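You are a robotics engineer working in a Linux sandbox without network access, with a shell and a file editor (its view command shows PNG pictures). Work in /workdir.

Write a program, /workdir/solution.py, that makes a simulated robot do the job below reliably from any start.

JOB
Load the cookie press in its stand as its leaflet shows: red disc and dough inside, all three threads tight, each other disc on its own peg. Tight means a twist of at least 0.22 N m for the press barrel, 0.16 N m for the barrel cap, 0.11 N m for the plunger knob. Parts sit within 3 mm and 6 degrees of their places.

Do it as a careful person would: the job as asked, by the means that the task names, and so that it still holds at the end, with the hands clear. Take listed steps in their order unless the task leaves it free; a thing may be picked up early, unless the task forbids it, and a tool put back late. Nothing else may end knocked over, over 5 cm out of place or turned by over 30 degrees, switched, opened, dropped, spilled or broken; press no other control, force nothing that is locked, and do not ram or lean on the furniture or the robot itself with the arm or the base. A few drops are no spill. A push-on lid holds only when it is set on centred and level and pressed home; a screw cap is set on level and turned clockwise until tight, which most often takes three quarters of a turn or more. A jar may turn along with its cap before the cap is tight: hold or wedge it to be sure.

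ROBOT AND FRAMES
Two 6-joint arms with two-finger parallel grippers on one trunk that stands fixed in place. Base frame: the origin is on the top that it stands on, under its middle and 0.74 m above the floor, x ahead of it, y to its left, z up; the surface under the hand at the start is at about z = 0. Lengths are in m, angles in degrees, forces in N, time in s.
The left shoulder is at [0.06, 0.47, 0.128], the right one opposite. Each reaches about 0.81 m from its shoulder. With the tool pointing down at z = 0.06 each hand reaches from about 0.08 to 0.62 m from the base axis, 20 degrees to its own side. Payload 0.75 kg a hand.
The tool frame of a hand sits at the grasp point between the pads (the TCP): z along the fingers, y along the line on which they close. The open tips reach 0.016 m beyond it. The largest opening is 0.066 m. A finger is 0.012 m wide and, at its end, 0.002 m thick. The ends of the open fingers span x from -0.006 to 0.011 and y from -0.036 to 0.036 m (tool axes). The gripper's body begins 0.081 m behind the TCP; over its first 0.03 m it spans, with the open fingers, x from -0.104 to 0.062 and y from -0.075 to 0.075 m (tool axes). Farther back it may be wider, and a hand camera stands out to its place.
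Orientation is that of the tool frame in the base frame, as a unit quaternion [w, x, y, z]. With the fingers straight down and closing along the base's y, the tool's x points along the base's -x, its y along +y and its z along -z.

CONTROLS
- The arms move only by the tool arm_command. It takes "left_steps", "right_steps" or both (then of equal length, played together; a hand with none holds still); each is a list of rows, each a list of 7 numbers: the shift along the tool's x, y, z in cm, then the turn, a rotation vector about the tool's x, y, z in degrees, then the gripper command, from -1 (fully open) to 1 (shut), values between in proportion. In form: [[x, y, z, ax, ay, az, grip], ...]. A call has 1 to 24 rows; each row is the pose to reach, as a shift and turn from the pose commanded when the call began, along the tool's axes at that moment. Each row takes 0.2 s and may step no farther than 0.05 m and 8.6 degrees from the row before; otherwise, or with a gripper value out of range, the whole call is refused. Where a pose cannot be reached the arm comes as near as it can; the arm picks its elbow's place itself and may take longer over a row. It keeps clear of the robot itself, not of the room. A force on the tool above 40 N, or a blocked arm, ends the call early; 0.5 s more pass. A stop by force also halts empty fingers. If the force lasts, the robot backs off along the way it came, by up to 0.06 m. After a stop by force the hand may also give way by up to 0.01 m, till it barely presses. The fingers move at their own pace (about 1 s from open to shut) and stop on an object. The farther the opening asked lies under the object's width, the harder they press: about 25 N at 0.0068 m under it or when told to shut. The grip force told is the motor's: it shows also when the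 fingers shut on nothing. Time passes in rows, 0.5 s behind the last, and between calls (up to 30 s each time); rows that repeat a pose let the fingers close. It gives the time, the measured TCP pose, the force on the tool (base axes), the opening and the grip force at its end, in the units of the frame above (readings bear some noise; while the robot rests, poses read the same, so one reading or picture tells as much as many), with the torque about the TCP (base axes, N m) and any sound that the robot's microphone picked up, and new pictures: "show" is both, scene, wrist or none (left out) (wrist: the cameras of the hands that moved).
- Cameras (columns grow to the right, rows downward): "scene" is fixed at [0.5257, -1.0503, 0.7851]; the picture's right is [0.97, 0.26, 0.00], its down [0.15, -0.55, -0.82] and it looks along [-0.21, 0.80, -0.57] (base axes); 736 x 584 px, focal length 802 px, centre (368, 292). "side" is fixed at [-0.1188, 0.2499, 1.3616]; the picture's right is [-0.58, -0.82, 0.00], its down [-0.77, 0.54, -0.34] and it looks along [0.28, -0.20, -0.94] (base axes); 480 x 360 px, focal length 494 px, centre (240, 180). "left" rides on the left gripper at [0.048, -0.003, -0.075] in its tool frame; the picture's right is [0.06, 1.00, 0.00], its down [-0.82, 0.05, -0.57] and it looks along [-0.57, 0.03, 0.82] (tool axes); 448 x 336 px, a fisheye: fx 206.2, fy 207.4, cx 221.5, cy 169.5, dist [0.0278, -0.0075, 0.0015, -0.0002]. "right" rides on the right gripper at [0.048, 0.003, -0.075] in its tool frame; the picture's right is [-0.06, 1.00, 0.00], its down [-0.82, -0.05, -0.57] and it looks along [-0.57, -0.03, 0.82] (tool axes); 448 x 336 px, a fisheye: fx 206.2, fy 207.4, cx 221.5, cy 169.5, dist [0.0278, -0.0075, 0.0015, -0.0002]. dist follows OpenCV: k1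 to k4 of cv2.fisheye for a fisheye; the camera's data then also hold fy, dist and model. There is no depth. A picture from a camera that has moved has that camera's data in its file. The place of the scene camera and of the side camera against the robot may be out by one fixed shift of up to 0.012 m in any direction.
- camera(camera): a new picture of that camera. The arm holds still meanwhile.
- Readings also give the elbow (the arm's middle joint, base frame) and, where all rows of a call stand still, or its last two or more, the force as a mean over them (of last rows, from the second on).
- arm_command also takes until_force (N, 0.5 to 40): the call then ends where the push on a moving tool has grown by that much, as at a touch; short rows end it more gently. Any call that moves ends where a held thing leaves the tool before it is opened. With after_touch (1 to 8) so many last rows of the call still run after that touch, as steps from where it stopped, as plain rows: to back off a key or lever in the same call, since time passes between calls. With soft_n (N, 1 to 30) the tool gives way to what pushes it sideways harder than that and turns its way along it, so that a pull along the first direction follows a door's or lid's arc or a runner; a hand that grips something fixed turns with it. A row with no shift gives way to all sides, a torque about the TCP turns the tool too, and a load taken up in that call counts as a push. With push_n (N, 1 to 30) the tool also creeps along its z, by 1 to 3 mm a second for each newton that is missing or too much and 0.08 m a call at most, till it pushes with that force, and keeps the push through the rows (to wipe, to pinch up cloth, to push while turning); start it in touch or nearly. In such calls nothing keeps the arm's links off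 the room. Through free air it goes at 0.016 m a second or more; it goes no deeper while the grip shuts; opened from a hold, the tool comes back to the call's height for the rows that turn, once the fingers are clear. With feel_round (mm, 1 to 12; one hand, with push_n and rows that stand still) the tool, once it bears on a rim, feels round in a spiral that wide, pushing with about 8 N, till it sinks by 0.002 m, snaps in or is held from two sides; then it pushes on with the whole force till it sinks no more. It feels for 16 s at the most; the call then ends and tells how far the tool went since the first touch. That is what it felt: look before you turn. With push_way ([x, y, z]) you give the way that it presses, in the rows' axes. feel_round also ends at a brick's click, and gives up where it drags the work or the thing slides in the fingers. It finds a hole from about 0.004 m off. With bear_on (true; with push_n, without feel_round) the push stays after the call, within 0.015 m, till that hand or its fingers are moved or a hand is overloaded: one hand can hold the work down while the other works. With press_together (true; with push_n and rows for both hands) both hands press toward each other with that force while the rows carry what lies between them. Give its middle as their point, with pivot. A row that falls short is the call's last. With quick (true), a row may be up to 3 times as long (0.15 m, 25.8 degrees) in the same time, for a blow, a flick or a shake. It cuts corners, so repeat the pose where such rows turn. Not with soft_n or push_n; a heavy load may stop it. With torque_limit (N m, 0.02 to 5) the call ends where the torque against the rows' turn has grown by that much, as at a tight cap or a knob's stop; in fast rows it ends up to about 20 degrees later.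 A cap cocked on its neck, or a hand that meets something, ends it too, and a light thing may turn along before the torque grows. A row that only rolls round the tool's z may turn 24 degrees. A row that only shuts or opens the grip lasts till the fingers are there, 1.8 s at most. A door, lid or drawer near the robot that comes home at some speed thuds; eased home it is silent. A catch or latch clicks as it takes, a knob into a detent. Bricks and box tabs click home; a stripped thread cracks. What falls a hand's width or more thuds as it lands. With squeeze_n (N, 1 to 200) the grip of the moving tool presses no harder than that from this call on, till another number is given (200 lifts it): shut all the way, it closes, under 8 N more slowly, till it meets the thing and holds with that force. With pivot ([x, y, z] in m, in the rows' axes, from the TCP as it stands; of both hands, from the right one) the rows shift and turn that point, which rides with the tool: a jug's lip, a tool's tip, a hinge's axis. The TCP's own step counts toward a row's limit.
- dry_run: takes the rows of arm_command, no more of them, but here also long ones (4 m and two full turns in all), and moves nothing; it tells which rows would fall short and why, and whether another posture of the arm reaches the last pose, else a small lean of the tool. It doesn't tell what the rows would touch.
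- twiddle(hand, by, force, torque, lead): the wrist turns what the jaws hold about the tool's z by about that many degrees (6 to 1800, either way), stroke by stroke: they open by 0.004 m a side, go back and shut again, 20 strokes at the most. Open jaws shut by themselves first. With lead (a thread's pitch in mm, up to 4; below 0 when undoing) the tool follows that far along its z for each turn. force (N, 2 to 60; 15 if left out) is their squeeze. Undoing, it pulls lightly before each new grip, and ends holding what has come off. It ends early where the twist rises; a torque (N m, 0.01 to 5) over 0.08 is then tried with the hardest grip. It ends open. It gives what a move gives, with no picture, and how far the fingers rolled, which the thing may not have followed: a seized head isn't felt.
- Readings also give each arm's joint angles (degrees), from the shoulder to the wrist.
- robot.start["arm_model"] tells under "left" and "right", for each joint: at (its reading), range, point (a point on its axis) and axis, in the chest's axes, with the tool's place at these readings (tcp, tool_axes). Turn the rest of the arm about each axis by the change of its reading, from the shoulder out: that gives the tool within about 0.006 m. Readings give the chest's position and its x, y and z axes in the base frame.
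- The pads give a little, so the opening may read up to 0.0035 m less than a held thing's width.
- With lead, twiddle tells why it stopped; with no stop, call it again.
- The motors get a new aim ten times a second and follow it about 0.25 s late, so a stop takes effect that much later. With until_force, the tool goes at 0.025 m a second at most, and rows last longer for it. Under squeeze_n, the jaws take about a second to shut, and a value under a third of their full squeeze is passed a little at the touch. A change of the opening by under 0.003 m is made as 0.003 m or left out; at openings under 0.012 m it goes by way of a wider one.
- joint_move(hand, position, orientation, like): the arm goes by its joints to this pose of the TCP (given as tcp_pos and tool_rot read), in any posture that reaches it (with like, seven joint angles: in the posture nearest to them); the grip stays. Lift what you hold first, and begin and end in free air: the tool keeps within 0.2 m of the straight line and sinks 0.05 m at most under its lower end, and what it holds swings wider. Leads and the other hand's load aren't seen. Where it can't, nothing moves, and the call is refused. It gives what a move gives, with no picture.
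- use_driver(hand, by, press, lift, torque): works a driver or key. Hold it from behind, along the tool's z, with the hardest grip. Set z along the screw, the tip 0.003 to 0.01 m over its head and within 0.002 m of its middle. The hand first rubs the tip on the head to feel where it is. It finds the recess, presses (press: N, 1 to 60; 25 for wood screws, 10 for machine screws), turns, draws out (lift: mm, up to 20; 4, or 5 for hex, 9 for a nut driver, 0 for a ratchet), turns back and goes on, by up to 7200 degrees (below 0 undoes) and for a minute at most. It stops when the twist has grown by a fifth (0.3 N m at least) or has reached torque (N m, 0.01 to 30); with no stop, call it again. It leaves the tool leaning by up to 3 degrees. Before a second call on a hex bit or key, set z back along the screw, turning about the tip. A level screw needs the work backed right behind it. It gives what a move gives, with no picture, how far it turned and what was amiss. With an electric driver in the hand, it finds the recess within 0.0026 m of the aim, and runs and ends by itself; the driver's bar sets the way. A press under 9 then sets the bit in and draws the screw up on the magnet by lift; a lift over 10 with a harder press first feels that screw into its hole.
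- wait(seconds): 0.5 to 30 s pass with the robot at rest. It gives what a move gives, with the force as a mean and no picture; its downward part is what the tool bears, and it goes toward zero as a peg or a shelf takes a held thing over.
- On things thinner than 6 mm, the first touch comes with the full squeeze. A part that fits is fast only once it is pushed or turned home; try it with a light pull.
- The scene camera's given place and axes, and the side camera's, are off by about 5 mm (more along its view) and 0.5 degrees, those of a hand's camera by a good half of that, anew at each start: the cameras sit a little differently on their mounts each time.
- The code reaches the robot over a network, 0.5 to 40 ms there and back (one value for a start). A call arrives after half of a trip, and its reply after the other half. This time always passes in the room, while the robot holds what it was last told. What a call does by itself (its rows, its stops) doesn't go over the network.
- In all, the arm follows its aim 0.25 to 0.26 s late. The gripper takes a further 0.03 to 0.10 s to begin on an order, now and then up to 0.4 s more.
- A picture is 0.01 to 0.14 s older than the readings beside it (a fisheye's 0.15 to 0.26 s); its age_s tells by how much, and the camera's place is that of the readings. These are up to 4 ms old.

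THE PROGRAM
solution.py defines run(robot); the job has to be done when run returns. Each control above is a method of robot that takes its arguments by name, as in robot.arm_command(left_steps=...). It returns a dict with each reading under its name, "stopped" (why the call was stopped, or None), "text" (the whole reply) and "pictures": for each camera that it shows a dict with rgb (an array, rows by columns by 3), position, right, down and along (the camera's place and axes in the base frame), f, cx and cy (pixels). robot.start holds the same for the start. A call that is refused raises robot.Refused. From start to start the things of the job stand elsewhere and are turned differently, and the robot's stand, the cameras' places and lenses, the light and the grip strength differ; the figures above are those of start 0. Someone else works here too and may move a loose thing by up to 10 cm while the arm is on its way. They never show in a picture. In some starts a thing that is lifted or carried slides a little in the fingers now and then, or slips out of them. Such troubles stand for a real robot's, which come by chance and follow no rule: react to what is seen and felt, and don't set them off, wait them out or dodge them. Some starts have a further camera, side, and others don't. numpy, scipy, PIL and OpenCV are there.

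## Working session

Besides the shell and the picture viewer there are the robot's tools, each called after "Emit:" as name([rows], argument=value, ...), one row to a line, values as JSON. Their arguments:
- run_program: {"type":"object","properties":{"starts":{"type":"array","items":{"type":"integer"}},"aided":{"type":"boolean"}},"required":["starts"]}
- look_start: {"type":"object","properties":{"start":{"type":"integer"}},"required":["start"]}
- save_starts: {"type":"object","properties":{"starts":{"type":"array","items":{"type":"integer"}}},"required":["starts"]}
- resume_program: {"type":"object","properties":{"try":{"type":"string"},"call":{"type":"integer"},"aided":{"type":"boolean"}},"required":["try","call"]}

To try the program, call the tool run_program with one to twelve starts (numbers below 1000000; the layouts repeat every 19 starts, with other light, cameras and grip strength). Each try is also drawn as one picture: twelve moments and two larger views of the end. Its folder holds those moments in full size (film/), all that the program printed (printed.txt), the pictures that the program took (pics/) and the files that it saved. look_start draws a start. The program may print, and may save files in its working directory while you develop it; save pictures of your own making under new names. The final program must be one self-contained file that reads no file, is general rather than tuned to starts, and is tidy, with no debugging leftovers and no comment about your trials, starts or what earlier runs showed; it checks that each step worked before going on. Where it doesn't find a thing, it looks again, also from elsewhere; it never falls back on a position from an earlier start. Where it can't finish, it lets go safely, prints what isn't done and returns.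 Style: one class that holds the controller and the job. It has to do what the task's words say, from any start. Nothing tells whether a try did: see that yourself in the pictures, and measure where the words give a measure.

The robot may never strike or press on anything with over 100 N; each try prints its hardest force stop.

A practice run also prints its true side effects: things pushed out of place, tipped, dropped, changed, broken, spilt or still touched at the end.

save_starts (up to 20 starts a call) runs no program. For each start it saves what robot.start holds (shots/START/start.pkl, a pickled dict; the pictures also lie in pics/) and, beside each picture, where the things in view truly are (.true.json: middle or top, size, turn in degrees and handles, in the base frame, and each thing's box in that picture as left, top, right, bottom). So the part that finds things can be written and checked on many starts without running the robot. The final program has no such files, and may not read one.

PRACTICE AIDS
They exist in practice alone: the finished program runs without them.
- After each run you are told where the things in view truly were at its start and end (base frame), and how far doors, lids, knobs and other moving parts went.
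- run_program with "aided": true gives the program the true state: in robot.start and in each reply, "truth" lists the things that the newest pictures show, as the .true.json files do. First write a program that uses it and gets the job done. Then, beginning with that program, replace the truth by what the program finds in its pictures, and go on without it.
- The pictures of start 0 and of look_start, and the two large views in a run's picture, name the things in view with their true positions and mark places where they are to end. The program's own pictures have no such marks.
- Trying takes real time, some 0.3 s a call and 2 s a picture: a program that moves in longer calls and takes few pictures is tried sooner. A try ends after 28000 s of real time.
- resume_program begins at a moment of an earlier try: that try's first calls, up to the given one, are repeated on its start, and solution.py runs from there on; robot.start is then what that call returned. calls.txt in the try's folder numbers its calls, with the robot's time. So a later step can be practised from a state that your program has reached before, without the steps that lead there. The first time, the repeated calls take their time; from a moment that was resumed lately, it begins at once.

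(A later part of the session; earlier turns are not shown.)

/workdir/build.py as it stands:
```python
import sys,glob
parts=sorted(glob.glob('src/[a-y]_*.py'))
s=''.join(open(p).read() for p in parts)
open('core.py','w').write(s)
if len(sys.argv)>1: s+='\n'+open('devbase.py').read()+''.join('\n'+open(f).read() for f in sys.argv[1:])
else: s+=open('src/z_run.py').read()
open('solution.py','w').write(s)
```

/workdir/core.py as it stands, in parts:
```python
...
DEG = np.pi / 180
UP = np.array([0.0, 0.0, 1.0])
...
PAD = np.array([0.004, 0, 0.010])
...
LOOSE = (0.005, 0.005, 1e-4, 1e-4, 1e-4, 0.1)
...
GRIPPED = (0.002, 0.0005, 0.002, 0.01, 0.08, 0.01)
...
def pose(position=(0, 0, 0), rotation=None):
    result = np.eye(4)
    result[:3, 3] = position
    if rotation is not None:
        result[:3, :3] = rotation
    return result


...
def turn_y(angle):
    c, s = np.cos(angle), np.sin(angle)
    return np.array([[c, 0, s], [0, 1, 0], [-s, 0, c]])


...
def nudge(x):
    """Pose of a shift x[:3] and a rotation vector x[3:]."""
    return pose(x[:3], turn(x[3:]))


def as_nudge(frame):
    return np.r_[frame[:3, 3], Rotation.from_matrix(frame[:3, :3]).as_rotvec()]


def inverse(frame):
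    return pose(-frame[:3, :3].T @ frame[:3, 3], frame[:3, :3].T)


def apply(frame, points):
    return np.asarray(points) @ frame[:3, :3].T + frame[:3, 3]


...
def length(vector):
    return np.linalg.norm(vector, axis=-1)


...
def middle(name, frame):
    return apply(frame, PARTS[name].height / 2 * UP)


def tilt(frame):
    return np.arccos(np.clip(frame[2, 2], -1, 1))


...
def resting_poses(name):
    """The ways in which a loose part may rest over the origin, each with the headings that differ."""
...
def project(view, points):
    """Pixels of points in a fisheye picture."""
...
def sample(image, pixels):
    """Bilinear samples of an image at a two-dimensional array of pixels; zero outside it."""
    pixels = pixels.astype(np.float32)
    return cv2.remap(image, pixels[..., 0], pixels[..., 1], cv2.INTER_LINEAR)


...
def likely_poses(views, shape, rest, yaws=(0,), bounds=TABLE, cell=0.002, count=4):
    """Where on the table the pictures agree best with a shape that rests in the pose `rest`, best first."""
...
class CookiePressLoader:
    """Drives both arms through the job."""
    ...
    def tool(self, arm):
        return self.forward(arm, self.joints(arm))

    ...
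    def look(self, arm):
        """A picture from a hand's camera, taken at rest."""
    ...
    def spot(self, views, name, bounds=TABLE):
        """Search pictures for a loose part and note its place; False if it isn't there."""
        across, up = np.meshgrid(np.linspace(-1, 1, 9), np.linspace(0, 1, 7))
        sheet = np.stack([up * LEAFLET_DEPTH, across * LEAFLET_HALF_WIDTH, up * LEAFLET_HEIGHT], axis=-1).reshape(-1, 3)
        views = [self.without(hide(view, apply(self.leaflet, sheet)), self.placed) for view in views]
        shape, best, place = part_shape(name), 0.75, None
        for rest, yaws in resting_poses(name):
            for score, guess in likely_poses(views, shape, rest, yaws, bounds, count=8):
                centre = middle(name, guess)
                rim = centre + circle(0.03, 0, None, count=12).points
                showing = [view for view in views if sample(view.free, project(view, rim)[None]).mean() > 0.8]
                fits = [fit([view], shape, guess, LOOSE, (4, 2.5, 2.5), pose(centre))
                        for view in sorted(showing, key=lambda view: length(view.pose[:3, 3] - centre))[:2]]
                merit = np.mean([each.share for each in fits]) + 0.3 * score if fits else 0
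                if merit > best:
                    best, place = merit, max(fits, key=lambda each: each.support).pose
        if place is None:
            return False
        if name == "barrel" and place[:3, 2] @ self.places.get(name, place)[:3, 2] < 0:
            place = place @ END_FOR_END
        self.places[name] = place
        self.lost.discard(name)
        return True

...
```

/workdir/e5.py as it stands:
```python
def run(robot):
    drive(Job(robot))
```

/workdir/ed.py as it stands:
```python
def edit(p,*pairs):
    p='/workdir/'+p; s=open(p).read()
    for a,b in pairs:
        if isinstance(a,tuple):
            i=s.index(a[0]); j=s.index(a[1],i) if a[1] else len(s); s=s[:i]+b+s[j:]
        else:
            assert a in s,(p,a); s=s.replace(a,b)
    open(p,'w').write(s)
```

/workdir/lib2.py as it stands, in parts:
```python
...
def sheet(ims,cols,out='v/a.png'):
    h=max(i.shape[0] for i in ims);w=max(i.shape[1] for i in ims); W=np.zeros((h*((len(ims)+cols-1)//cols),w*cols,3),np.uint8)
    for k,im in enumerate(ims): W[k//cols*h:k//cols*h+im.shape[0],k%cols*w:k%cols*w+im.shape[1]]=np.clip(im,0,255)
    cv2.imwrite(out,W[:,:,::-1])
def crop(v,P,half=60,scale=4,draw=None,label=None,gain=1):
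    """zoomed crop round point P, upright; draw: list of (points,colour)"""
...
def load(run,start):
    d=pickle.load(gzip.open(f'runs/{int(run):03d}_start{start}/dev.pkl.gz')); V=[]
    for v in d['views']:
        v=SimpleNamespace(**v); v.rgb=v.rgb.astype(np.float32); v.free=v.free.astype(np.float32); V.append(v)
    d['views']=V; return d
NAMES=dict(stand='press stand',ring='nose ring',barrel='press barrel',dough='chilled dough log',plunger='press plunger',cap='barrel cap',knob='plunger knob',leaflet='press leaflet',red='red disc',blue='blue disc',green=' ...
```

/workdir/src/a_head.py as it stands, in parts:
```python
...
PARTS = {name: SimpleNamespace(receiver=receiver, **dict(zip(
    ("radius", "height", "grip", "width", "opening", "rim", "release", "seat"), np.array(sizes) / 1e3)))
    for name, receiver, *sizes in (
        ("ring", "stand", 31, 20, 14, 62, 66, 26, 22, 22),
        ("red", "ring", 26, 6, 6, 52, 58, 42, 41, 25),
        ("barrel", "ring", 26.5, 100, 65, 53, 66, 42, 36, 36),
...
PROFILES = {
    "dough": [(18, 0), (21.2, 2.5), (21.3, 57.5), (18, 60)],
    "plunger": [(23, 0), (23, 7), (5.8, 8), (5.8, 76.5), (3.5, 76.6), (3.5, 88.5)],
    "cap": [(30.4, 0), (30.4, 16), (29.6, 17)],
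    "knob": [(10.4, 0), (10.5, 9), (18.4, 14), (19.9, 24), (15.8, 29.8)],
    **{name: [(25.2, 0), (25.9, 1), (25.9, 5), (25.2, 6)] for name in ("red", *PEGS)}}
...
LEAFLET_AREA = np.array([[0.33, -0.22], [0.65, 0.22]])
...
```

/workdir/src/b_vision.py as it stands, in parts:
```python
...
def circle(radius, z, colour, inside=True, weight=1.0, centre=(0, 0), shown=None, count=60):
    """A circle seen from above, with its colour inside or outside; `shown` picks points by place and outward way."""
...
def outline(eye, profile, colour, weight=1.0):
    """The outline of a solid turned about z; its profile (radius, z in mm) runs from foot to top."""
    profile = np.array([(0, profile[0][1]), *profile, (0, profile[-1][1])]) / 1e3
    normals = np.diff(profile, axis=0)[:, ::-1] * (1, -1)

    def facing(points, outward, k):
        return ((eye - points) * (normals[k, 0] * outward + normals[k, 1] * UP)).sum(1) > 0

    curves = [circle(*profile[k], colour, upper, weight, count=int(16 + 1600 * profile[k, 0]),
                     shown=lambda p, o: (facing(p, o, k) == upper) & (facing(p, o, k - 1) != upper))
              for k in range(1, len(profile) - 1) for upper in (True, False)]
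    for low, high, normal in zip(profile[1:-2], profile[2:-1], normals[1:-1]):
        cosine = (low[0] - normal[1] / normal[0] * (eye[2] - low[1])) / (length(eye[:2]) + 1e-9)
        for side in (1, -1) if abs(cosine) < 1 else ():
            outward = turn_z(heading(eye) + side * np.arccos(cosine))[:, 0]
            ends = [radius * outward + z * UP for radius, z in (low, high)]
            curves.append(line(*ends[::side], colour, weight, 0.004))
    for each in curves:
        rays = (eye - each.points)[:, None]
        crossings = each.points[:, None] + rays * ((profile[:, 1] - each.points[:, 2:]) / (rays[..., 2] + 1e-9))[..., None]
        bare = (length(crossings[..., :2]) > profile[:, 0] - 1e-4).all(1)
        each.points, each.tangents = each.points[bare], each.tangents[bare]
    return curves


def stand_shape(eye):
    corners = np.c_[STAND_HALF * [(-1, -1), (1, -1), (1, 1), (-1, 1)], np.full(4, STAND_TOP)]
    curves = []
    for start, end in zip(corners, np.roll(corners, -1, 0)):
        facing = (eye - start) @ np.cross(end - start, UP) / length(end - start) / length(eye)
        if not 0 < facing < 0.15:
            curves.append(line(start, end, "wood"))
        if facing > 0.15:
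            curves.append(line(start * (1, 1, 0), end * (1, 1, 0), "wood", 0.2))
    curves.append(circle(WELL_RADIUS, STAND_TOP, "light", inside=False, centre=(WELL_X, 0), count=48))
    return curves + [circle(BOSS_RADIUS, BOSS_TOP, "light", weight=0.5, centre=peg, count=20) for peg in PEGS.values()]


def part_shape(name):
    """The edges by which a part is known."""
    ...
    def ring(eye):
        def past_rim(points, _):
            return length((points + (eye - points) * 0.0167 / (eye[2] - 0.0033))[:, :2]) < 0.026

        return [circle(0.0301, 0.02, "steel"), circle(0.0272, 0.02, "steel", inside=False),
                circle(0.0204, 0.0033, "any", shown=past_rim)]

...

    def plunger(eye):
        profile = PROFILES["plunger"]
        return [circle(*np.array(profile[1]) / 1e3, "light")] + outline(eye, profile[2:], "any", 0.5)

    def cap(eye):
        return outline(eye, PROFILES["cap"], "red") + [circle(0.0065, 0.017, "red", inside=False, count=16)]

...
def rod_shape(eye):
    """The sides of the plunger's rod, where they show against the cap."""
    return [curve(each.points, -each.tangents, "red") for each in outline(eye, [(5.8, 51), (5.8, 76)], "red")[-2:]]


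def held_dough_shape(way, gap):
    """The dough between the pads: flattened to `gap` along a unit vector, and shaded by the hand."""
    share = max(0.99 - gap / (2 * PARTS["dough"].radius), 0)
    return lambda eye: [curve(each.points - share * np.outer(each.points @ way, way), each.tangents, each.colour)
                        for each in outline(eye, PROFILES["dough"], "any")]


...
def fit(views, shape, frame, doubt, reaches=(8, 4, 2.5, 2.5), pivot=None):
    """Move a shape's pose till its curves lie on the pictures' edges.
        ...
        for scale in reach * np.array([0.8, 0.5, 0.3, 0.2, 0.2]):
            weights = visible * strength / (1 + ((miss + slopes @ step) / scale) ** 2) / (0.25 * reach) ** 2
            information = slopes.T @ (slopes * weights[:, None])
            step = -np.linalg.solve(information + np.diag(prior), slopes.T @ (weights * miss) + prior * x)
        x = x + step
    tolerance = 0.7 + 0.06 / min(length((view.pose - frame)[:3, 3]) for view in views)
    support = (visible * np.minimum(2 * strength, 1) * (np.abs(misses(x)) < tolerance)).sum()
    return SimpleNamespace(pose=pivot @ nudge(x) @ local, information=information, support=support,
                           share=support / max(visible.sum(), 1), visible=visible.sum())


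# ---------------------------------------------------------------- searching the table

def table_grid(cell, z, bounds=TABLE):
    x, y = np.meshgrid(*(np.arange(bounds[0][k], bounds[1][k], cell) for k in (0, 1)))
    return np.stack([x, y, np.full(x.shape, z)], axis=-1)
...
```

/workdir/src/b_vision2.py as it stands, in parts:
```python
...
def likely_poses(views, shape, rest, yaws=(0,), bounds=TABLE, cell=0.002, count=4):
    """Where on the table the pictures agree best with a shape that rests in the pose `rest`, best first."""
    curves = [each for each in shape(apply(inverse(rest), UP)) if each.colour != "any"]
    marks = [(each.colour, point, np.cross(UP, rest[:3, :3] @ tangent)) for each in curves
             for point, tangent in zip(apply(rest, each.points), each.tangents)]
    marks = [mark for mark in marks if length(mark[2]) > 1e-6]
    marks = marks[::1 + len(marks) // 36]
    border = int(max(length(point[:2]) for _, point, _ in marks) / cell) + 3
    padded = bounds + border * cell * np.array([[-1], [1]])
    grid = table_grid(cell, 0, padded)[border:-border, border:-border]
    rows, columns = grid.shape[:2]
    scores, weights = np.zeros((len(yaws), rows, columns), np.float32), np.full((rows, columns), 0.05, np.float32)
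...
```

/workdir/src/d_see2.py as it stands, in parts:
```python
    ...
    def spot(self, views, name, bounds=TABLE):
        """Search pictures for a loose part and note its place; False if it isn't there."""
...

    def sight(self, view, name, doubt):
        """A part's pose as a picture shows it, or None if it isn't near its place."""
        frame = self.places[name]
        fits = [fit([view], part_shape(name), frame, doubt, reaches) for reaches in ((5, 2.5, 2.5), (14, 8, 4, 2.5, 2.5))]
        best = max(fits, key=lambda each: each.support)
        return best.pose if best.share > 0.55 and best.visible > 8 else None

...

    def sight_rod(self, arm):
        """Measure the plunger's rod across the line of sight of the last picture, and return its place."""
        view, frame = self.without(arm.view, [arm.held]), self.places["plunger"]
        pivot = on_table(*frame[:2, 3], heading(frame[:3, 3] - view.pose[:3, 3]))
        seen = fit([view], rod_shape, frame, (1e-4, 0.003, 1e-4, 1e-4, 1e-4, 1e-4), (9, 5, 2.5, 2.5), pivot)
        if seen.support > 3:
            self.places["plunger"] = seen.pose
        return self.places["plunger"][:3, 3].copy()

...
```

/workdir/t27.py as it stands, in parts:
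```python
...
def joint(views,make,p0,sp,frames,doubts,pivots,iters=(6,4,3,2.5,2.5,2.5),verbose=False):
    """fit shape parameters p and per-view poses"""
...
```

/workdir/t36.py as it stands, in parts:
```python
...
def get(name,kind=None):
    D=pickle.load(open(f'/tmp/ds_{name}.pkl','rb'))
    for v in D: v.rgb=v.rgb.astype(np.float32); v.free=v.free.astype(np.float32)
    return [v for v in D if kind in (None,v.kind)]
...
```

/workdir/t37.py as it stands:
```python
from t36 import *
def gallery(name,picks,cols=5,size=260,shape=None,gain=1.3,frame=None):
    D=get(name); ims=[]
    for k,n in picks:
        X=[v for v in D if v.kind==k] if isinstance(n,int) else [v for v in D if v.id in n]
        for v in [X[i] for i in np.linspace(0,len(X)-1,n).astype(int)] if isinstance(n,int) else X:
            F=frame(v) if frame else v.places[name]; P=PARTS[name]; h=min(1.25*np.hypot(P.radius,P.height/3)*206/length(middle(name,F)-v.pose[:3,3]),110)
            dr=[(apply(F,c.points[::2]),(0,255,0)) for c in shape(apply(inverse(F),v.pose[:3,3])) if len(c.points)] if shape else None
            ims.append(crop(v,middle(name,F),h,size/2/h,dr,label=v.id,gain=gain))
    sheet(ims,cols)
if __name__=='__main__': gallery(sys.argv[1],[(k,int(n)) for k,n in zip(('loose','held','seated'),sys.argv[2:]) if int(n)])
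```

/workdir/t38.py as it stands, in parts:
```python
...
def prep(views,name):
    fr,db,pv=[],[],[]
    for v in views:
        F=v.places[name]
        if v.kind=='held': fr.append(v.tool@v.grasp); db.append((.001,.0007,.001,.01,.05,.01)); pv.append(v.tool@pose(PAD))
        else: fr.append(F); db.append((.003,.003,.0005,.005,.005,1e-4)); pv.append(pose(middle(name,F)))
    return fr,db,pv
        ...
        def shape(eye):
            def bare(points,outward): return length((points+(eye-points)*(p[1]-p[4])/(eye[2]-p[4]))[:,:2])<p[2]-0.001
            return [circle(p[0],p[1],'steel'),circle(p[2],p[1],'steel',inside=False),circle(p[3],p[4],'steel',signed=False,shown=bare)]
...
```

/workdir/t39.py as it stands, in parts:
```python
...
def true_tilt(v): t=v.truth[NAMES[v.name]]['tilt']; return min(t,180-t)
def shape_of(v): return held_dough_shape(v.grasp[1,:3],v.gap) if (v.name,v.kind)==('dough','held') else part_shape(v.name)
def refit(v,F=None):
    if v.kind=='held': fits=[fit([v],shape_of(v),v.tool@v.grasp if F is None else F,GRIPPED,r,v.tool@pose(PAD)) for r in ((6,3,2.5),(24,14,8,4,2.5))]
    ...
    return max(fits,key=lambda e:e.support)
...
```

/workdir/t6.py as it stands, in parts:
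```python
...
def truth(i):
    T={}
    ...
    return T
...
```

```bash
cd /workdir && cat > t40.py <<'E'
from t39 import *
def multi(v,shape,angles=(0,-18,18)):
    pv=v.tool@pose(PAD); F=v.tool@v.grasp
    fits=[fit([v],shape,F,GRIPPED,(6,3,2.5),pv)]+[fit([v],shape,pv@pose(rotation=turn_y(a*DEG))@inverse(pv)@F,GRIPPED,(24,14,8,4,2.5),pv) for a in angles]
    return fits
if __name__=='__main__':
  name=sys.argv[1]; ims=[]
  for v in get(name,'held'):
    fits=multi(v,shape_of(v)); r=max(fits,key=lambda e:e.support)
    print(v.id,'true',true_tilt(v),' | '.join(f'{f.share:.2f} t{tilt(f.pose)/DEG:.0f} z{f.pose[2,3]*1e3-v.truth[NAMES[name]]["foot_top_z"][0]*1e3:.0f}' for f in fits))
    F=r.pose; ims.append(crop(v,middle(name,F),95,130/95,[(apply(F,c.points),(0,255,0)) for c in shape_of(v)(apply(inverse(F),v.pose[:3,3])) if len(c.points)],label=v.id))
  sheet(ims[-10:],5)
E
python3 t40.py dough
```

```text
50.0.432 true 0 1.00 t0 z1 | 1.00 t0 z1 | 1.00 t0 z1 | 0.98 t1 z1
50.0.442 true 0 0.97 t1 z-1 | 0.97 t1 z-1 | 0.97 t0 z-1 | 0.99 t2 z-1
50.0.448 true 19 0.95 t18 z8 | 0.94 t18 z8 | 0.53 t12 z6 | 0.54 t27 z10
52.0.432 true 0 1.00 t1 z1 | 1.00 t1 z1 | 1.00 t0 z1 | 1.00 t1 z1
52.0.442 true 1 0.99 t1 z-0 | 0.99 t0 z-0 | 0.99 t1 z0 | 0.99 t1 z-0
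52.0.447 true 0 0.85 t1 z-0 | 0.52 t12 z5 | 0.67 t7 z-0 | 0.53 t18 z6
54.7.424 true 0 0.97 t0 z0 | 0.97 t0 z0 | 0.97 t1 z0 | 0.97 t0 z0
54.7.434 true 1 0.83 t1 z0 | 0.82 t1 z0 | 0.82 t1 z0 | 0.74 t12 z2
54.7.439 true 25 0.54 t2 z8 | 0.55 t2 z7 | 0.65 t6 z8 | 0.48 t2 z8
54.9.621 true 0 0.98 t0 z0 | 0.98 t0 z0 | 0.98 t0 z0 | 0.95 t0 z0
54.9.632 true 0 0.93 t0 z-1 | 0.92 t0 z-1 | 0.93 t0 z-1 | 0.81 t10 z0
54.9.640 true 1 0.53 t1 z2 | 0.63 t11 z3 | 0.92 t1 z-1 | 0.44 t16 z6
```

View /workdir/v/a.png

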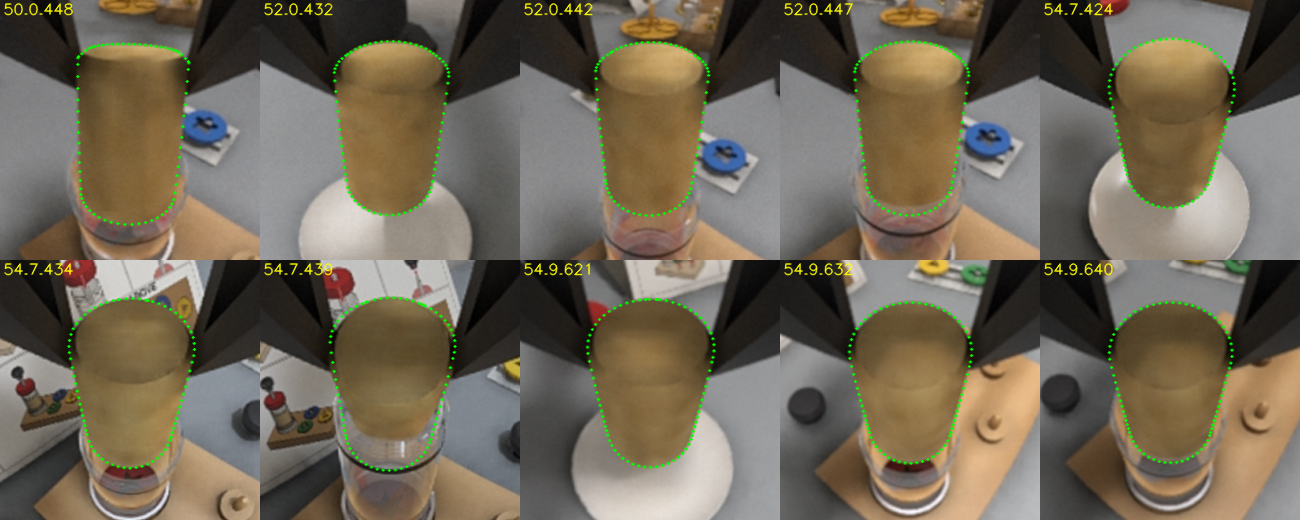

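```bash
cd /workdir && python3 - <<'E'
from ed import edit
edit('src/b_vision.py',
 ('circle(0.0204, 0.0033, "any", shown','circle(0.0204, 0.0033, "any", inside=False, shown'),
 ('''[circle(*np.array(profile[1]) / 1e3, "light")] + outline''','''[circle(*np.array(profile[1]) / 1e3, "any")] + outline'''))
edit('src/b_vision2.py',
 ('curves = [each for each in shape(apply(inverse(rest), UP)) if each.colour != "any"]','curves = shape(apply(inverse(rest), UP))'),
 ('marks = [(each.colour, point,','marks = [(each.colour.replace("any", "light"), point,'))
E
python3 build.py x2.py e5.py; cat > t40.py <<'E'
from t39 import *
import time
def multi(v,shape,F=None):
    pv=v.tool@pose(PAD); F=v.tool@v.grasp if F is None else F
    best=fit([v],shape,F,GRIPPED,(6,3,2.5),pv); merit=best.share
    if best.share<0.85:
        for a,(dx,dz) in product((0,-12,12,-24,24),((0,0),(5,0),(-5,0),(0,5),(0,-5))):
            f=fit([v],shape,pv@pose((dx/1e3,0,dz/1e3),turn_y(a*DEG))@inverse(pv)@F,GRIPPED,(8,4,2.5),pv)
            ch=as_nudge(inverse(pv)@f.pose@inverse(F)@pv); m=f.share-0.02-5*length(ch[:3])-0.25*length(ch[3:])
            if m>merit: best,merit=f,m
    return best
if __name__=='__main__':
  name=sys.argv[1]; ims=[]
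  for v in get(name,'held'):
    t0=time.time(); r=multi(v,shape_of(v)); dt=time.time()-t0; F=r.pose; pv=v.tool@pose(PAD)
    P=[multi(v,shape_of(v),pv@nudge(np.array(x))@inverse(pv)@F) for x in ((0.002,0,0.006,0,0.1,0),(-0.003,0,-0.005,0,-0.25,0))]
    t=v.truth[NAMES[name]]; off=v.stand[:3,3]-[*v.truth['press stand']['centre'][:2],0]
    print(v.id,f'{r.share:.2f} tilt {tilt(F)/DEG:.0f} true {true_tilt(v)} err',((middle(name,F)-t['centre']-off)*1e3).round(1),f'{dt:.1f}s','redo foot',[round(float(length((p.pose-F)[:3,3]))*1e3,1) for p in P])
    ims.append(crop(v,middle(name,F),95,130/95,[(apply(F,c.points),(0,255,0)) for c in shape_of(v)(apply(inverse(F),v.pose[:3,3])) if len(c.points)],label=v.id))
  sheet(ims[-10:],5)
E
for n in dough ring plunger; do python3 t40.py $n; done
```

```text
50.0.432 1.00 tilt 0 true 0 err [1.9 0.6 0.7] 0.0s redo foot [0.2, 0.3]
50.0.442 0.97 tilt 1 true 0 err [-0.2 -0.3 -0.4] 0.0s redo foot [0.3, 0.2]
50.0.448 0.95 tilt 18 true 19 err [ 0.3 -0.  -0.3] 0.0s redo foot [0.9, 0.2]
52.0.432 1.00 tilt 1 true 0 err [ 1.2 -1.   0.3] 0.0s redo foot [0.4, 0.3]
52.0.442 0.99 tilt 1 true 1 err [-0.5 -1.  -0.8] 0.0s redo foot [0.3, 0.4]
52.0.447 0.85 tilt 1 true 0 err [-0.8 -1.  -0.8] 0.0s redo foot [1.1, 0.4]
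54.7.424 0.97 tilt 0 true 0 err [-3.3 -0.6 -0.1] 0.0s redo foot [0.3, 0.1]
54.7.434 0.87 tilt 1 true 1 err [ 0.5 -0.1 -0.5] 0.3s redo foot [0.2, 0.0]
54.7.439 0.82 tilt 25 true 25 err [-0.4  0.5 -1.6] 0.3s redo foot [0.0, 0.2]
54.9.621 0.98 tilt 0 true 0 err [-1.5 -0.9  0.1] 0.0s redo foot [0.1, 0.2]
54.9.632 0.93 tilt 0 true 0 err [ 0.4  0.  -0.9] 0.0s redo foot [0.4, 0.4]
54.9.640 0.93 tilt 1 true 1 err [ 0.5  0.6 -0.9] 0.3s redo foot [0.2, 0.1]
47.0.129 0.65 tilt 2 true 0 err [ 0.6 -0.4  0.1] 0.2s redo foot [0.4, 0.1]
47.0.140 0.69 tilt 5 true 3 err [-0.4  0.9 -1.4] 0.2s redo foot [0.1, 0.4]
54.7.137 0.68 tilt 1 true 0 err [-2.9 -0.4 -0.1] 0.2s redo foot [0.6, 0.6]
54.7.148 0.79 tilt 1 true 0 err [-1.1  0.9 -2.2] 0.2s redo foot [0.4, 0.0]
54.7.156 0.77 tilt 2 true 2 err [-1.3  1.  -1.9] 0.2s redo foot [1.2, 0.1]
54.9.283 0.67 tilt 2 true 0 err [-1.3  1.4 -1.3] 0.2s redo foot [0.1, 0.2]
54.9.294 0.81 tilt 1 true 1 err [-1.6  1.5 -2.4] 0.2s redo foot [0.4, 0.1]
54.9.302 0.79 tilt 0 true 1 err [-1.6  0.3 -2. ] 0.2s redo foot [0.3, 0.1]
50.0.479 0.73 tilt 1 true 0 err [ 0.2 -1.3  1.9] 0.4s redo foot [0.5, 0.0]
50.0.490 0.71 tilt 1 true 4 err [-1.1 -3.2  1.2] 0.3s redo foot [0.8, 2.4]
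50.0.495 0.60 tilt 1 true 4 err [-1.  -2.8  3.4] 0.4s redo foot [1.2, 7.3]
52.0.472 0.77 tilt 1 true 0 err [ 0.5 -2.7  1.9] 0.3s redo foot [0.4, 0.0]
52.0.483 0.68 tilt 1 true 1 err [-0.5 -2.8  2.7] 0.4s redo foot [1.0, 0.3]
52.0.489 0.71 tilt 3 true 1 err [-1.2 -4.7  5.9] 0.4s redo foot [0.1, 1.7]
54.7.467 0.79 tilt 0 true 0 err [-3.2  2.3 -0.6] 0.3s redo foot [0.1, 0.4]
54.7.476 0.78 tilt 0 true 0 err [ 1.4 -0.1 -0.3] 0.3s redo foot [0.5, 0.3]
54.7.481 0.67 tilt 1 true 0 err [ 1.5 -0.2  1.1] 0.3s redo foot [4.2, 2.6]
54.9.749 0.65 tilt 5 true 0 err [-5.3  4.   2. ] 0.3s redo foot [0.3, 0.6]
54.9.760 0.77 tilt 2 true 0 err [-0.7 -0.5 -0.9] 0.3s redo foot [2.5, 0.1]
54.9.765 0.68 tilt 3 true 2 err [-2.6  4.6  2.8] 0.3s redo foot [0.1, 0.5]
```

```bash
cd /workdir && python3 - <<'E'
from t37 import *
ims=[]
for v in get('plunger'):
    if v.id in('52.0.462','54.7.459','54.9.742','52.0.489','54.7.467','54.9.749','54.9.765','54.9.760'):
        F=v.places['plunger']; ims.append(crop(v,apply(F,(0,0,.045)),75,2.9,label=v.id,gain=1.25)[:,60:-60])
sheet(ims,4)
E
```

```text
(no output)
```

View /workdir/v/a.png

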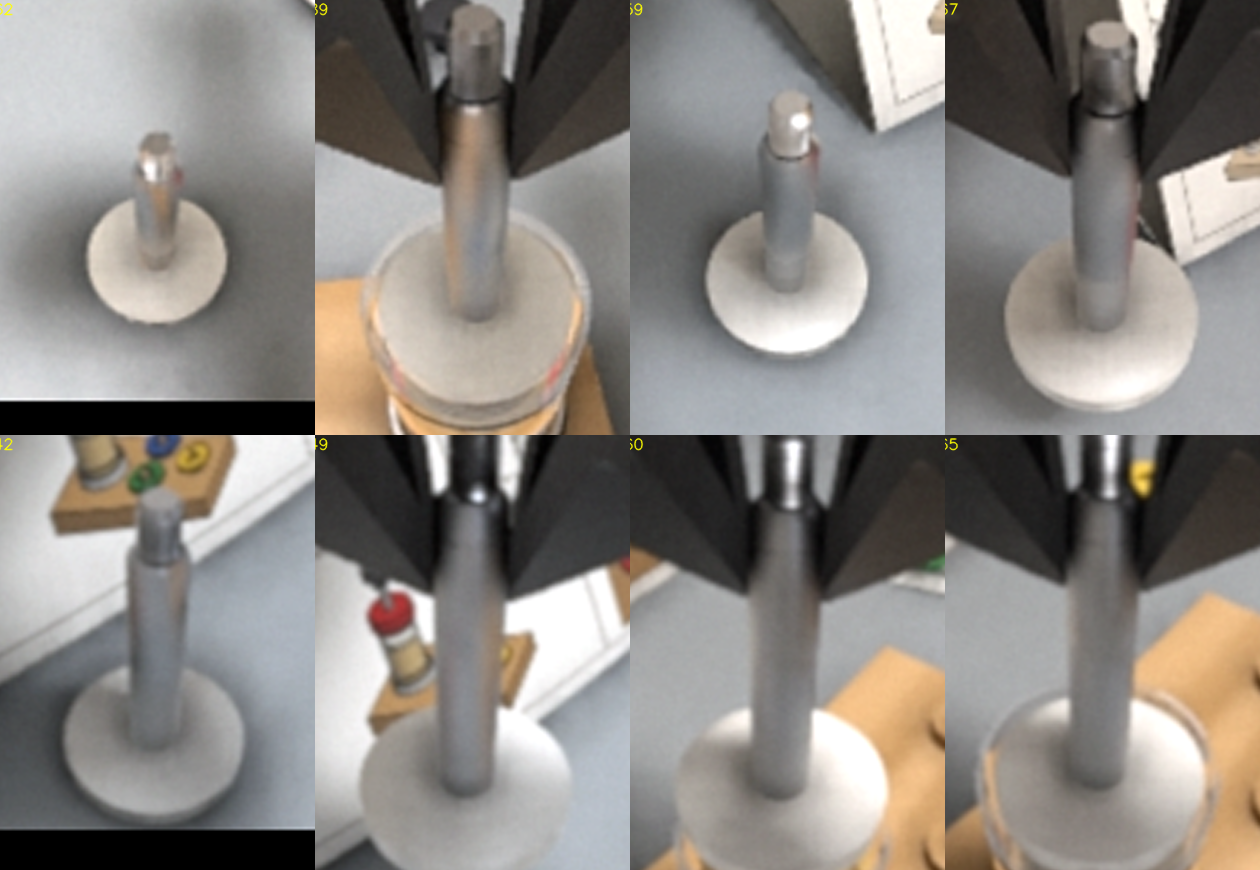

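```bash
cd /workdir && cat > t41.py <<'E'
from t40 import *
def make(p):
    def shape(eye):
        def near(points,outward): return ((eye-points)*outward).sum(1)>0.3*length(eye-points)
        def clear(points,outward): return (outward@eye>0)|(np.abs(np.cross(outward,eye/length(eye[:2]))[:,2])>0.35)
        return [circle(p[0]/1e3,p[1]/1e3,'any',shown=clear),circle(p[4]/1e3,p[6]/1e3,'any',weight=.5,shown=near,count=24)]+outline(eye,[(p[2],p[1]),(p[2],p[3]),(p[4],p[6]),(p[4],p[5]-1),(p[4]-1,p[5])],'any',0.5)
    return shape
if __name__=='__main__':
    D=get('plunger'); H=[v for v in D if v.id in('50.0.479','52.0.472','54.7.467','54.9.749')]; L=[v for v in D if v.kind=='loose']
    for v in L: v.places['plunger']=refit(v).pose
    for views in (L,H,L+H):
        p,F=joint(views,make,[23,7,5.8,76,3.8,89,78],[1,1.5,.5,2,.5,1.5,2],*prep(views,'plunger'),iters=(4,3,2.5,2.5,2.5))
    M={v.id:f for v,f in zip(views,F)}
    ims=[crop(v,apply(M[v.id],(0,0,.05)),85,2.55,[(apply(M[v.id],c.points),(0,255,0)) for c in make(p)(apply(inverse(M[v.id]),v.pose[:3,3])) if len(c.points)],label=v.id,gain=1.25)[:,60:-60] for v in views[-8:]]
    sheet(ims,4)
E
python3 t41.py
```

```text
p [22.8   8.24  5.81 74.51  3.66 89.11 77.76] +- [0.12 0.92 0.04 0.59 0.07 0.52 0.6 ]
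p [23.59  4.17  5.84 76.05  3.67 90.09 77.98] +- [0.17 0.98 0.06 0.52 0.08 0.49 0.53]
p [22.91  7.41  5.79 75.07  3.6  89.14 77.07] +- [0.1  0.72 0.03 0.44 0.05 0.39 0.43]
```

View /workdir/v/a.png

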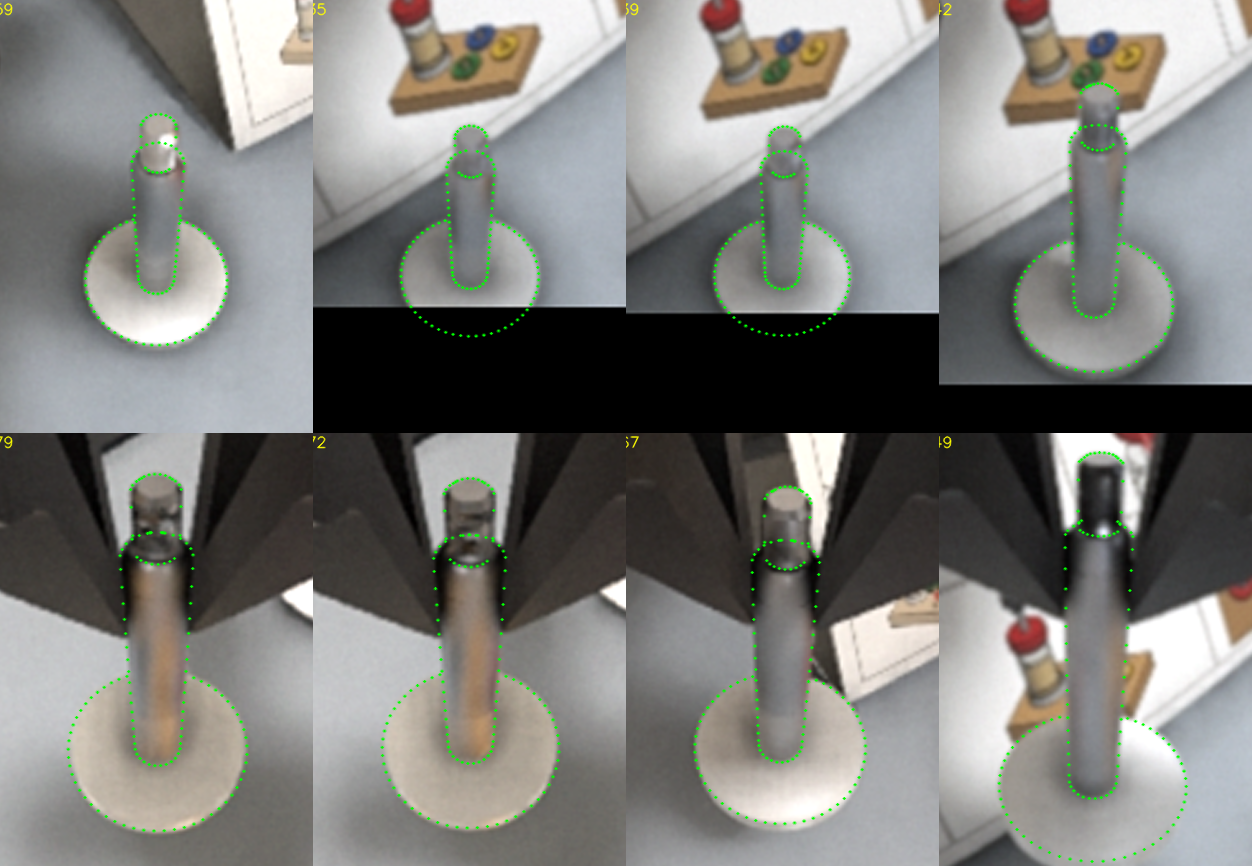

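```bash
cd /workdir && cat > t42.py <<'E'
from t40 import *
def make(mode):
    prof=[(5.8,7.5),(5.8,75.5),(3.6,77.5),(3.6,88.5),(2.6,89.6)]
    def shape(eye):
        u=eye*(1,1,0)/length(eye[:2])
        def near(points,outward): return ((eye-points)*outward).sum(1)>0.3*length(eye-points)
        far=lambda p,o:(o@u<0.3)&(o@u>-0.93)
        C=[circle(.023,.007,'any',shown=far),circle(.0036,.0775,'any',shown=near,count=24)]+outline(eye,prof,'any',0.7)
        if 'top' in mode: C+=[circle(.023,.007,'light',shown=lambda p,o:o@u>0.3,weight=.5)]
        if 'bot' in mode: C+=[circle(.023,0,'any',shown=lambda p,o:o@u>0.3,weight=.5)]
        return C
    return shape
D=[v for v in get('plunger') if v.id in '50.0.490 50.0.495 52.0.483 52.0.489 54.7.476 54.7.481 54.9.760 54.9.765'.split()]
for mode in('none','top','bot','topbot'):
    out=[]
    for v in D:
        t=v.truth[NAMES['plunger']]; off=v.stand[:3,3]-[*v.truth['press stand']['centre'][:2],0]
        r=multi(v,make(mode)); e=(middle('plunger',r.pose)-t['centre']-off)*1e3; u=(v.pose[:3,3]-r.pose[:3,3])*(1,1,0); u/=length(u)
        out.append(f'{r.share:.2f}({e@u:.1f},{e[2]:.1f},t{tilt(r.pose)/DEG:.0f}/{true_tilt(v)})')
    print(mode,' '.join(out))
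E
python3 t42.py
```

```text
none 0.75(0.7,2.3,t2/4) 0.63(2.0,3.3,t1/4) 0.75(1.7,1.9,t1/1) 0.73(2.8,4.1,t2/1) 0.81(-0.6,0.0,t0/0) 0.66(-0.7,0.0,t0/0) 0.82(-0.7,-0.5,t1/0) 0.78(-0.6,0.6,t1/2)
top 0.68(1.8,2.1,t1/4) 0.62(2.4,3.7,t1/4) 0.68(2.4,2.4,t1/1) 0.76(3.7,5.2,t2/1) 0.81(-0.9,-0.3,t0/0) 0.66(-0.9,-0.2,t0/0) 0.78(-0.6,-0.4,t1/0) 0.68(-0.4,0.7,t1/2)
bot 0.78(-0.1,1.6,t2/4) 0.65(1.3,2.6,t1/4) 0.74(0.4,0.8,t1/1) 0.72(2.3,3.6,t2/1) 0.78(-1.0,-0.4,t0/0) 0.65(-1.2,-0.4,t0/0) 0.84(-0.3,-0.2,t1/0) 0.79(-0.5,0.7,t1/2)
topbot 0.66(0.8,1.0,t1/4) 0.60(1.6,3.0,t1/4) 0.69(0.9,1.2,t1/1) 0.71(2.9,4.3,t2/1) 0.79(-1.0,-0.4,t0/0) 0.67(-1.2,-0.4,t0/0) 0.79(-0.2,-0.2,t1/0) 0.71(-0.4,0.7,t1/2)
```

```bash
cd /workdir && python3 - <<'E'
from ed import edit
edit('src/a_head.py',
 ('[(23, 0), (23, 7), (5.8, 8), (5.8, 76.5), (3.5, 76.6), (3.5, 88.5)]','[(23, 0), (23, 7), (5.8, 7.5), (5.8, 75.5), (3.6, 77.5), (3.6, 88.5), (2.6, 89.6)]'))
edit('src/b_vision.py',
 (('    for each in curves:\n        rays','def stand_shape'),'''    heights = np.linspace(0, profile[-1, 1], 30)
    radii = np.interp(heights, *profile[1:-1, ::-1].T, left=0)
    for each in curves:
        rays = (eye - each.points)[:, None]
        crossings = each.points[:, None] + rays * ((heights - each.points[:, 2:]) / (rays[..., 2] + 1e-9))[..., None]
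        bare = (length(crossings[..., :2]) > radii - 1e-4).all(1)
        each.points, each.tangents = each.points[bare], each.tangents[bare]
    return curves


'''),
 (('    def plunger(eye):','    def cap(eye)'),'''    def plunger(eye):
        return outline(eye, PROFILES["plunger"], "any") + [circle(0.0036, 0.0775, "any", shown=lambda p, o: near(p, o, eye), count=24)]

'''),
 ('[(5.8, 51), (5.8, 76)]','[(5.8, 51), (5.8, 75.5)]'))
edit('src/d_see2.py',
 (('    def sight(self','    def sight_rod'),'''    def fit_part(self, view, name, doubt):
        fits = [fit([view], part_shape(name), self.places[name], doubt, reaches) for reaches in ((5, 2.5, 2.5), (14, 8, 4, 2.5, 2.5))]
        return max(fits, key=lambda each: each.support)

    def sight(self, view, name, doubt):
        """A part's pose as a picture shows it, or None if it isn't near its place."""
        seen = self.fit_part(view, name, doubt)
        return seen.pose if shows(name, seen) else None

    def sight_held(self, arm):
        """Measure how the held part sits between the pads, where it may have slid or turned."""
        view = self.look(arm)
        shape = held_dough_shape(arm.grasp[1, :3], arm.gap) if arm.held == "dough" else part_shape(arm.held)
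        pads, grasp = view.tool @ pose(PAD), pose(-PAD) @ arm.grasp
        fits = [fit([view], shape, pads @ grasp, GRIPPED, (6, 3, 2.5), pads)]
        if fits[0].share < 0.85:
            slides = 0.005 * np.array([(0, 0, 0), (1, 0, 0), (-1, 0, 0), (0, 0, 1), (0, 0, -1), (0, 0, 2)])
            fits += [fit([view], shape, pads @ pose(slide, turn_y(angle * DEG)) @ grasp, GRIPPED, (8, 4, 2.5), pads)
                     for slide, angle in product(slides, (0, -12, 12, -24, 24))]
        changes = [as_nudge(inverse(pads) @ each.pose @ inverse(grasp)) for each in fits]
        best = fits[np.argmax([each.share - 8 * length(x[:3]) - 0.25 * length(x[3:]) for each, x in zip(fits, changes)])]
        if shows(arm.held, best):
            arm.grasp, self.places[arm.held] = inverse(view.tool) @ best.pose, best.pose

'''))
edit('src/b_vision.py',
 ('''                           share=support / max(visible.sum(), 1), visible=visible.sum())
''','''                           share=support / max(visible.sum(), 1), visible=visible.sum())


def shows(name, seen):
    """Whether a fit is good enough to be the part; one of the barrel's two bands alone is not."""
    return seen.visible > 8 and seen.share > (0.65 if name == "barrel" else 0.45)
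'''))
E
python3 build.py x2.py e5.py; python3 t39.py plunger cap knob dough blue; cat > t43.py <<'E'
from lib2 import *
import time
def survey_views(run,start):
    d=load(run,start); V=[v for v in d['views'] if not getattr(v,'places',None)]
    return d,V[-12:]
if __name__=='__main__':
  for a in sys.argv[1:]:
    run,start=a.split('.'); d,V=survey_views(run,start); c=CookiePressLoader.__new__(CookiePressLoader); c.places={}; c.placed=[]; c.lost=set(); T=V[-1].truth; t0=time.time()
    guesses = likely_poses(V, leaflet_shape, pose(), np.arange(-14, 15, 2) * DEG, LEAFLET_AREA, 0.004)
    c.leaflet = max([fit(V, leaflet_shape, g, (0.01, 0.02, 1e-4, 1e-4, 1e-4, 0.05)) for _, g in guesses], key=lambda e: e.support).pose
    out=[]
    for n in PARTS:
        ok=c.spot(V,n); e=(middle(n,c.places[n])-T[NAMES[n]]['centre'])*1e3 if ok else None
        out.append(f'{n}:'+(f'{length(e[:2]):.0f}/{e[2]:.0f}' if ok else 'MISSING'))
    print(a,' '.join(out),f'{time.time()-t0:.0f}s',flush=True)
E
python3 t43.py 54.7 54.8 54.9 54.11
```

```text
plunger loose share [65, 66, 69, 72, 75, 76, 76, 81, 90]
    absent [15, 16, 19, 21, 23, 24, 24, 24, 24, 26]
plunger held share [48, 76, 77, 79, 80, 80, 82, 82, 84, 86, 90, 93]
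    tilt-true [1, -2, -3, 1, 0, 1, 0, 0, 1, 1, 1, -1]
plunger seated share [52, 54, 54, 56, 59, 61, 65, 66, 69, 71, 82]
cap loose share [89, 91, 92, 95, 98, 99, 99, 100, 100, 100]
    absent [0, 0, 0, 0, 0, 0, 1, 2, 4, 5]
cap held share [75, 79, 80, 85, 86, 90, 93, 99, 99, 99, 99, 99, 100, 100, 100, 100]
    tilt-true [1, -1, 1, 0, 0, 0, 0, 0, 1, 0, 0, 1, 0, 0, -1, 1]
cap seated share [44, 44, 45, 48, 49, 49, 57, 70, 77, 81, 87, 89, 90, 90, 91, 91]
knob loose share [80, 81, 83, 83, 84, 84, 90, 95, 96, 96, 99]
    absent [11, 13, 16, 16, 18, 20, 21, 21, 21, 23]
knob held share [85, 90, 95, 98, 98, 98, 99, 100, 100, 100, 100, 100, 100, 100, 100, 100]
    tilt-true [1, 0, 1, 1, -1, -1, -1, -1, -1, -1, -1, -1, 1, -1, 1, -1]
knob seated share [19, 100, 100]
dough loose share [56, 91, 93, 93, 95, 95, 96, 97, 100, 100, 100]
    absent [0, 0, 0, 0, 0, 0, 7, 7, 8, 9]
dough held share [55, 63, 82, 85, 92, 95, 97, 97, 98, 99, 100, 100]
    tilt-true [0, 1, -1, 1, 0, 1, 0, 0, -23, 0, 0, 10]
dough seated share [46, 50]
blue loose share [100, 100, 100, 100]
    absent [0, 0, 0, 1, 2, 6, 13, 14, 18]
blue held share [98, 98, 100, 100, 100, 100]
    tilt-true [0, 1, 0, 1, 0, -2]
blue seated share [97, 100]
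54.7 ring:7/0 red:6/-0 barrel:2/1 dough:13/-4 plunger:11/-0 cap:9/-1 knob:7/-1 blue:5/-0 green:8/-0 yellow:8/-0 18s
54.8 ring:6/0 red:5/-0 barrel:4/0 dough:6/-0 plunger:5/-0 cap:4/-1 knob:4/-0 blue:5/-0 green:5/-0 yellow:5/-0 18s
54.9 ring:4/0 red:30/-13 barrel:4/1 dough:5/-4 plunger:MISSING cap:4/-1 knob:6/-1 blue:5/-0 green:4/-0 yellow:15/-13 17s
54.11 ring:2/0 red:4/-0 barrel:2/1 dough:8/-4 plunger:3/-0 cap:2/-1 knob:2/-0 blue:3/-0 green:3/-0 yellow:9/-13 17s
```

```bash
cd /workdir && python3 - <<'E'
from ed import edit
edit('src/d_see2.py',
 (('        shape, best, place = part_shape(name), 0.75, None','        if place is None:'),'''        shape, best, place = part_shape(name), 0.7, None
        for rank, (rest, yaws) in enumerate(resting_poses(name)):
            for score, guess in likely_poses(views, shape, rest, yaws, bounds, count=8):
                centre = middle(name, guess)
                rim = circle(0.028, min(centre[2], 0.015), None, centre=centre[:2], count=12).points
                showing = [view for view in views if sample(view.free, project(view, rim)[None]).mean() > 0.8]
                fits = [fit([view], shape, guess, LOOSE, (4, 2.5, 2.5), pose(centre))
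                        for view in sorted(showing, key=lambda view: length(view.pose[:3, 3] - centre))[:3]]
                if fits:
                    scatter = length(np.std([each.pose[:3, 3] for each in fits], axis=0))
                    merit = np.mean([each.share for each in fits]) + 0.3 * score - 15 * scatter - 0.05 * rank
                    if merit > best:
                        best, place = merit, max(fits, key=lambda each: each.support).pose
'''))
E
python3 build.py x2.py e5.py; sed -i 's/^        if place is None:/        self.merit=best\n        if place is None:/' core.py; sed -i "s/if ok else 'MISSING'))/if ok else 'MISSING')+f'({c.merit:.2f})')/" t43.py; python3 t43.py 54.7 54.8 54.9 54.11 & python3 t43.py 42.1 42.2 42.3 42.4 42.5 42.6 2>&1 | tail -8; wait
```

```text
54.7 ring:7/0(0.92) red:5/-0(1.27) barrel:3/1(1.13) dough:7/-0(1.23) plunger:11/-0(0.90) cap:9/-1(1.09) knob:6/-1(1.14) blue:6/-0(1.26) green:7/-0(1.27) yellow:7/-0(1.26) 19s
54.8 ring:6/0(1.13) red:5/-0(1.17) barrel:4/0(0.95) dough:6/-0(1.16) plunger:5/-0(1.00) cap:4/-1(1.19) knob:5/-0(1.22) blue:3/-0(1.25) green:5/-0(1.26) yellow:5/-0(1.28) 20s
54.9 ring:4/0(1.01) red:6/-0(1.21) barrel:4/1(1.09) dough:4/-0(1.22) plunger:7/-0(0.94) cap:4/-1(1.08) knob:5/-1(1.11) blue:5/-0(1.24) green:6/-0(1.24) yellow:3/-0(1.07) 20s
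54.11 ring:2/0(0.95) red:4/-0(1.27) barrel:2/1(1.08) dough:2/-0(1.19) plunger:2/-0(0.90) cap:2/-1(1.10) knob:3/-1(1.19) blue:3/-0(1.26) green:4/-0(1.28) yellow:4/-0(1.27) 19s
42.1 ring:4/0(1.06) red:6/-0(1.12) barrel:6/0(1.14) dough:7/-0(1.21) plunger:8/-0(0.96) cap:4/-1(1.21) knob:4/-1(1.14) blue:5/-0(1.23) green:6/-0(1.24) yellow:6/-0(1.27) 19s
42.2 ring:8/0(0.94) red:12/-0(1.14) barrel:6/0(1.17) dough:4/-0(0.95) plunger:15/0(0.75) cap:7/-1(1.05) knob:7/-1(1.14) blue:13/-0(1.22) green:13/-0(1.27) yellow:14/-0(1.28) 20s
42.3 ring:4/0(1.00) red:1/-0(1.17) barrel:6/0(1.19) dough:6/-0(1.20) plunger:7/-0(0.92) cap:7/-1(1.06) knob:6/-1(1.09) blue:3/-0(1.26) green:4/-0(1.12) yellow:5/-0(1.26) 20s
42.4 ring:4/0(1.02) red:4/-0(1.29) barrel:2/0(1.05) dough:2/-0(1.22) plunger:3/-0(0.99) cap:2/-1(1.13) knob:5/-1(1.25) blue:2/-0(1.25) green:4/-0(1.29) yellow:3/-0(1.26) 19s
42.5 ring:7/0(1.04) red:8/-0(1.23) barrel:6/0(1.08) dough:3/-0(1.23) plunger:5/-0(0.77) cap:4/-1(1.13) knob:7/-1(1.17) blue:5/-0(1.25) green:7/-0(1.21) yellow:3/-0(1.24) 18s
42.6 ring:5/0(0.82) red:6/-0(1.26) barrel:4/0(0.94) dough:6/-0(1.19) plunger:8/-0(0.90) cap:6/-1(1.18) knob:6/-1(1.22) blue:5/-0(1.23) green:7/-0(1.19) yellow:7/-0(1.26) 17s
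```

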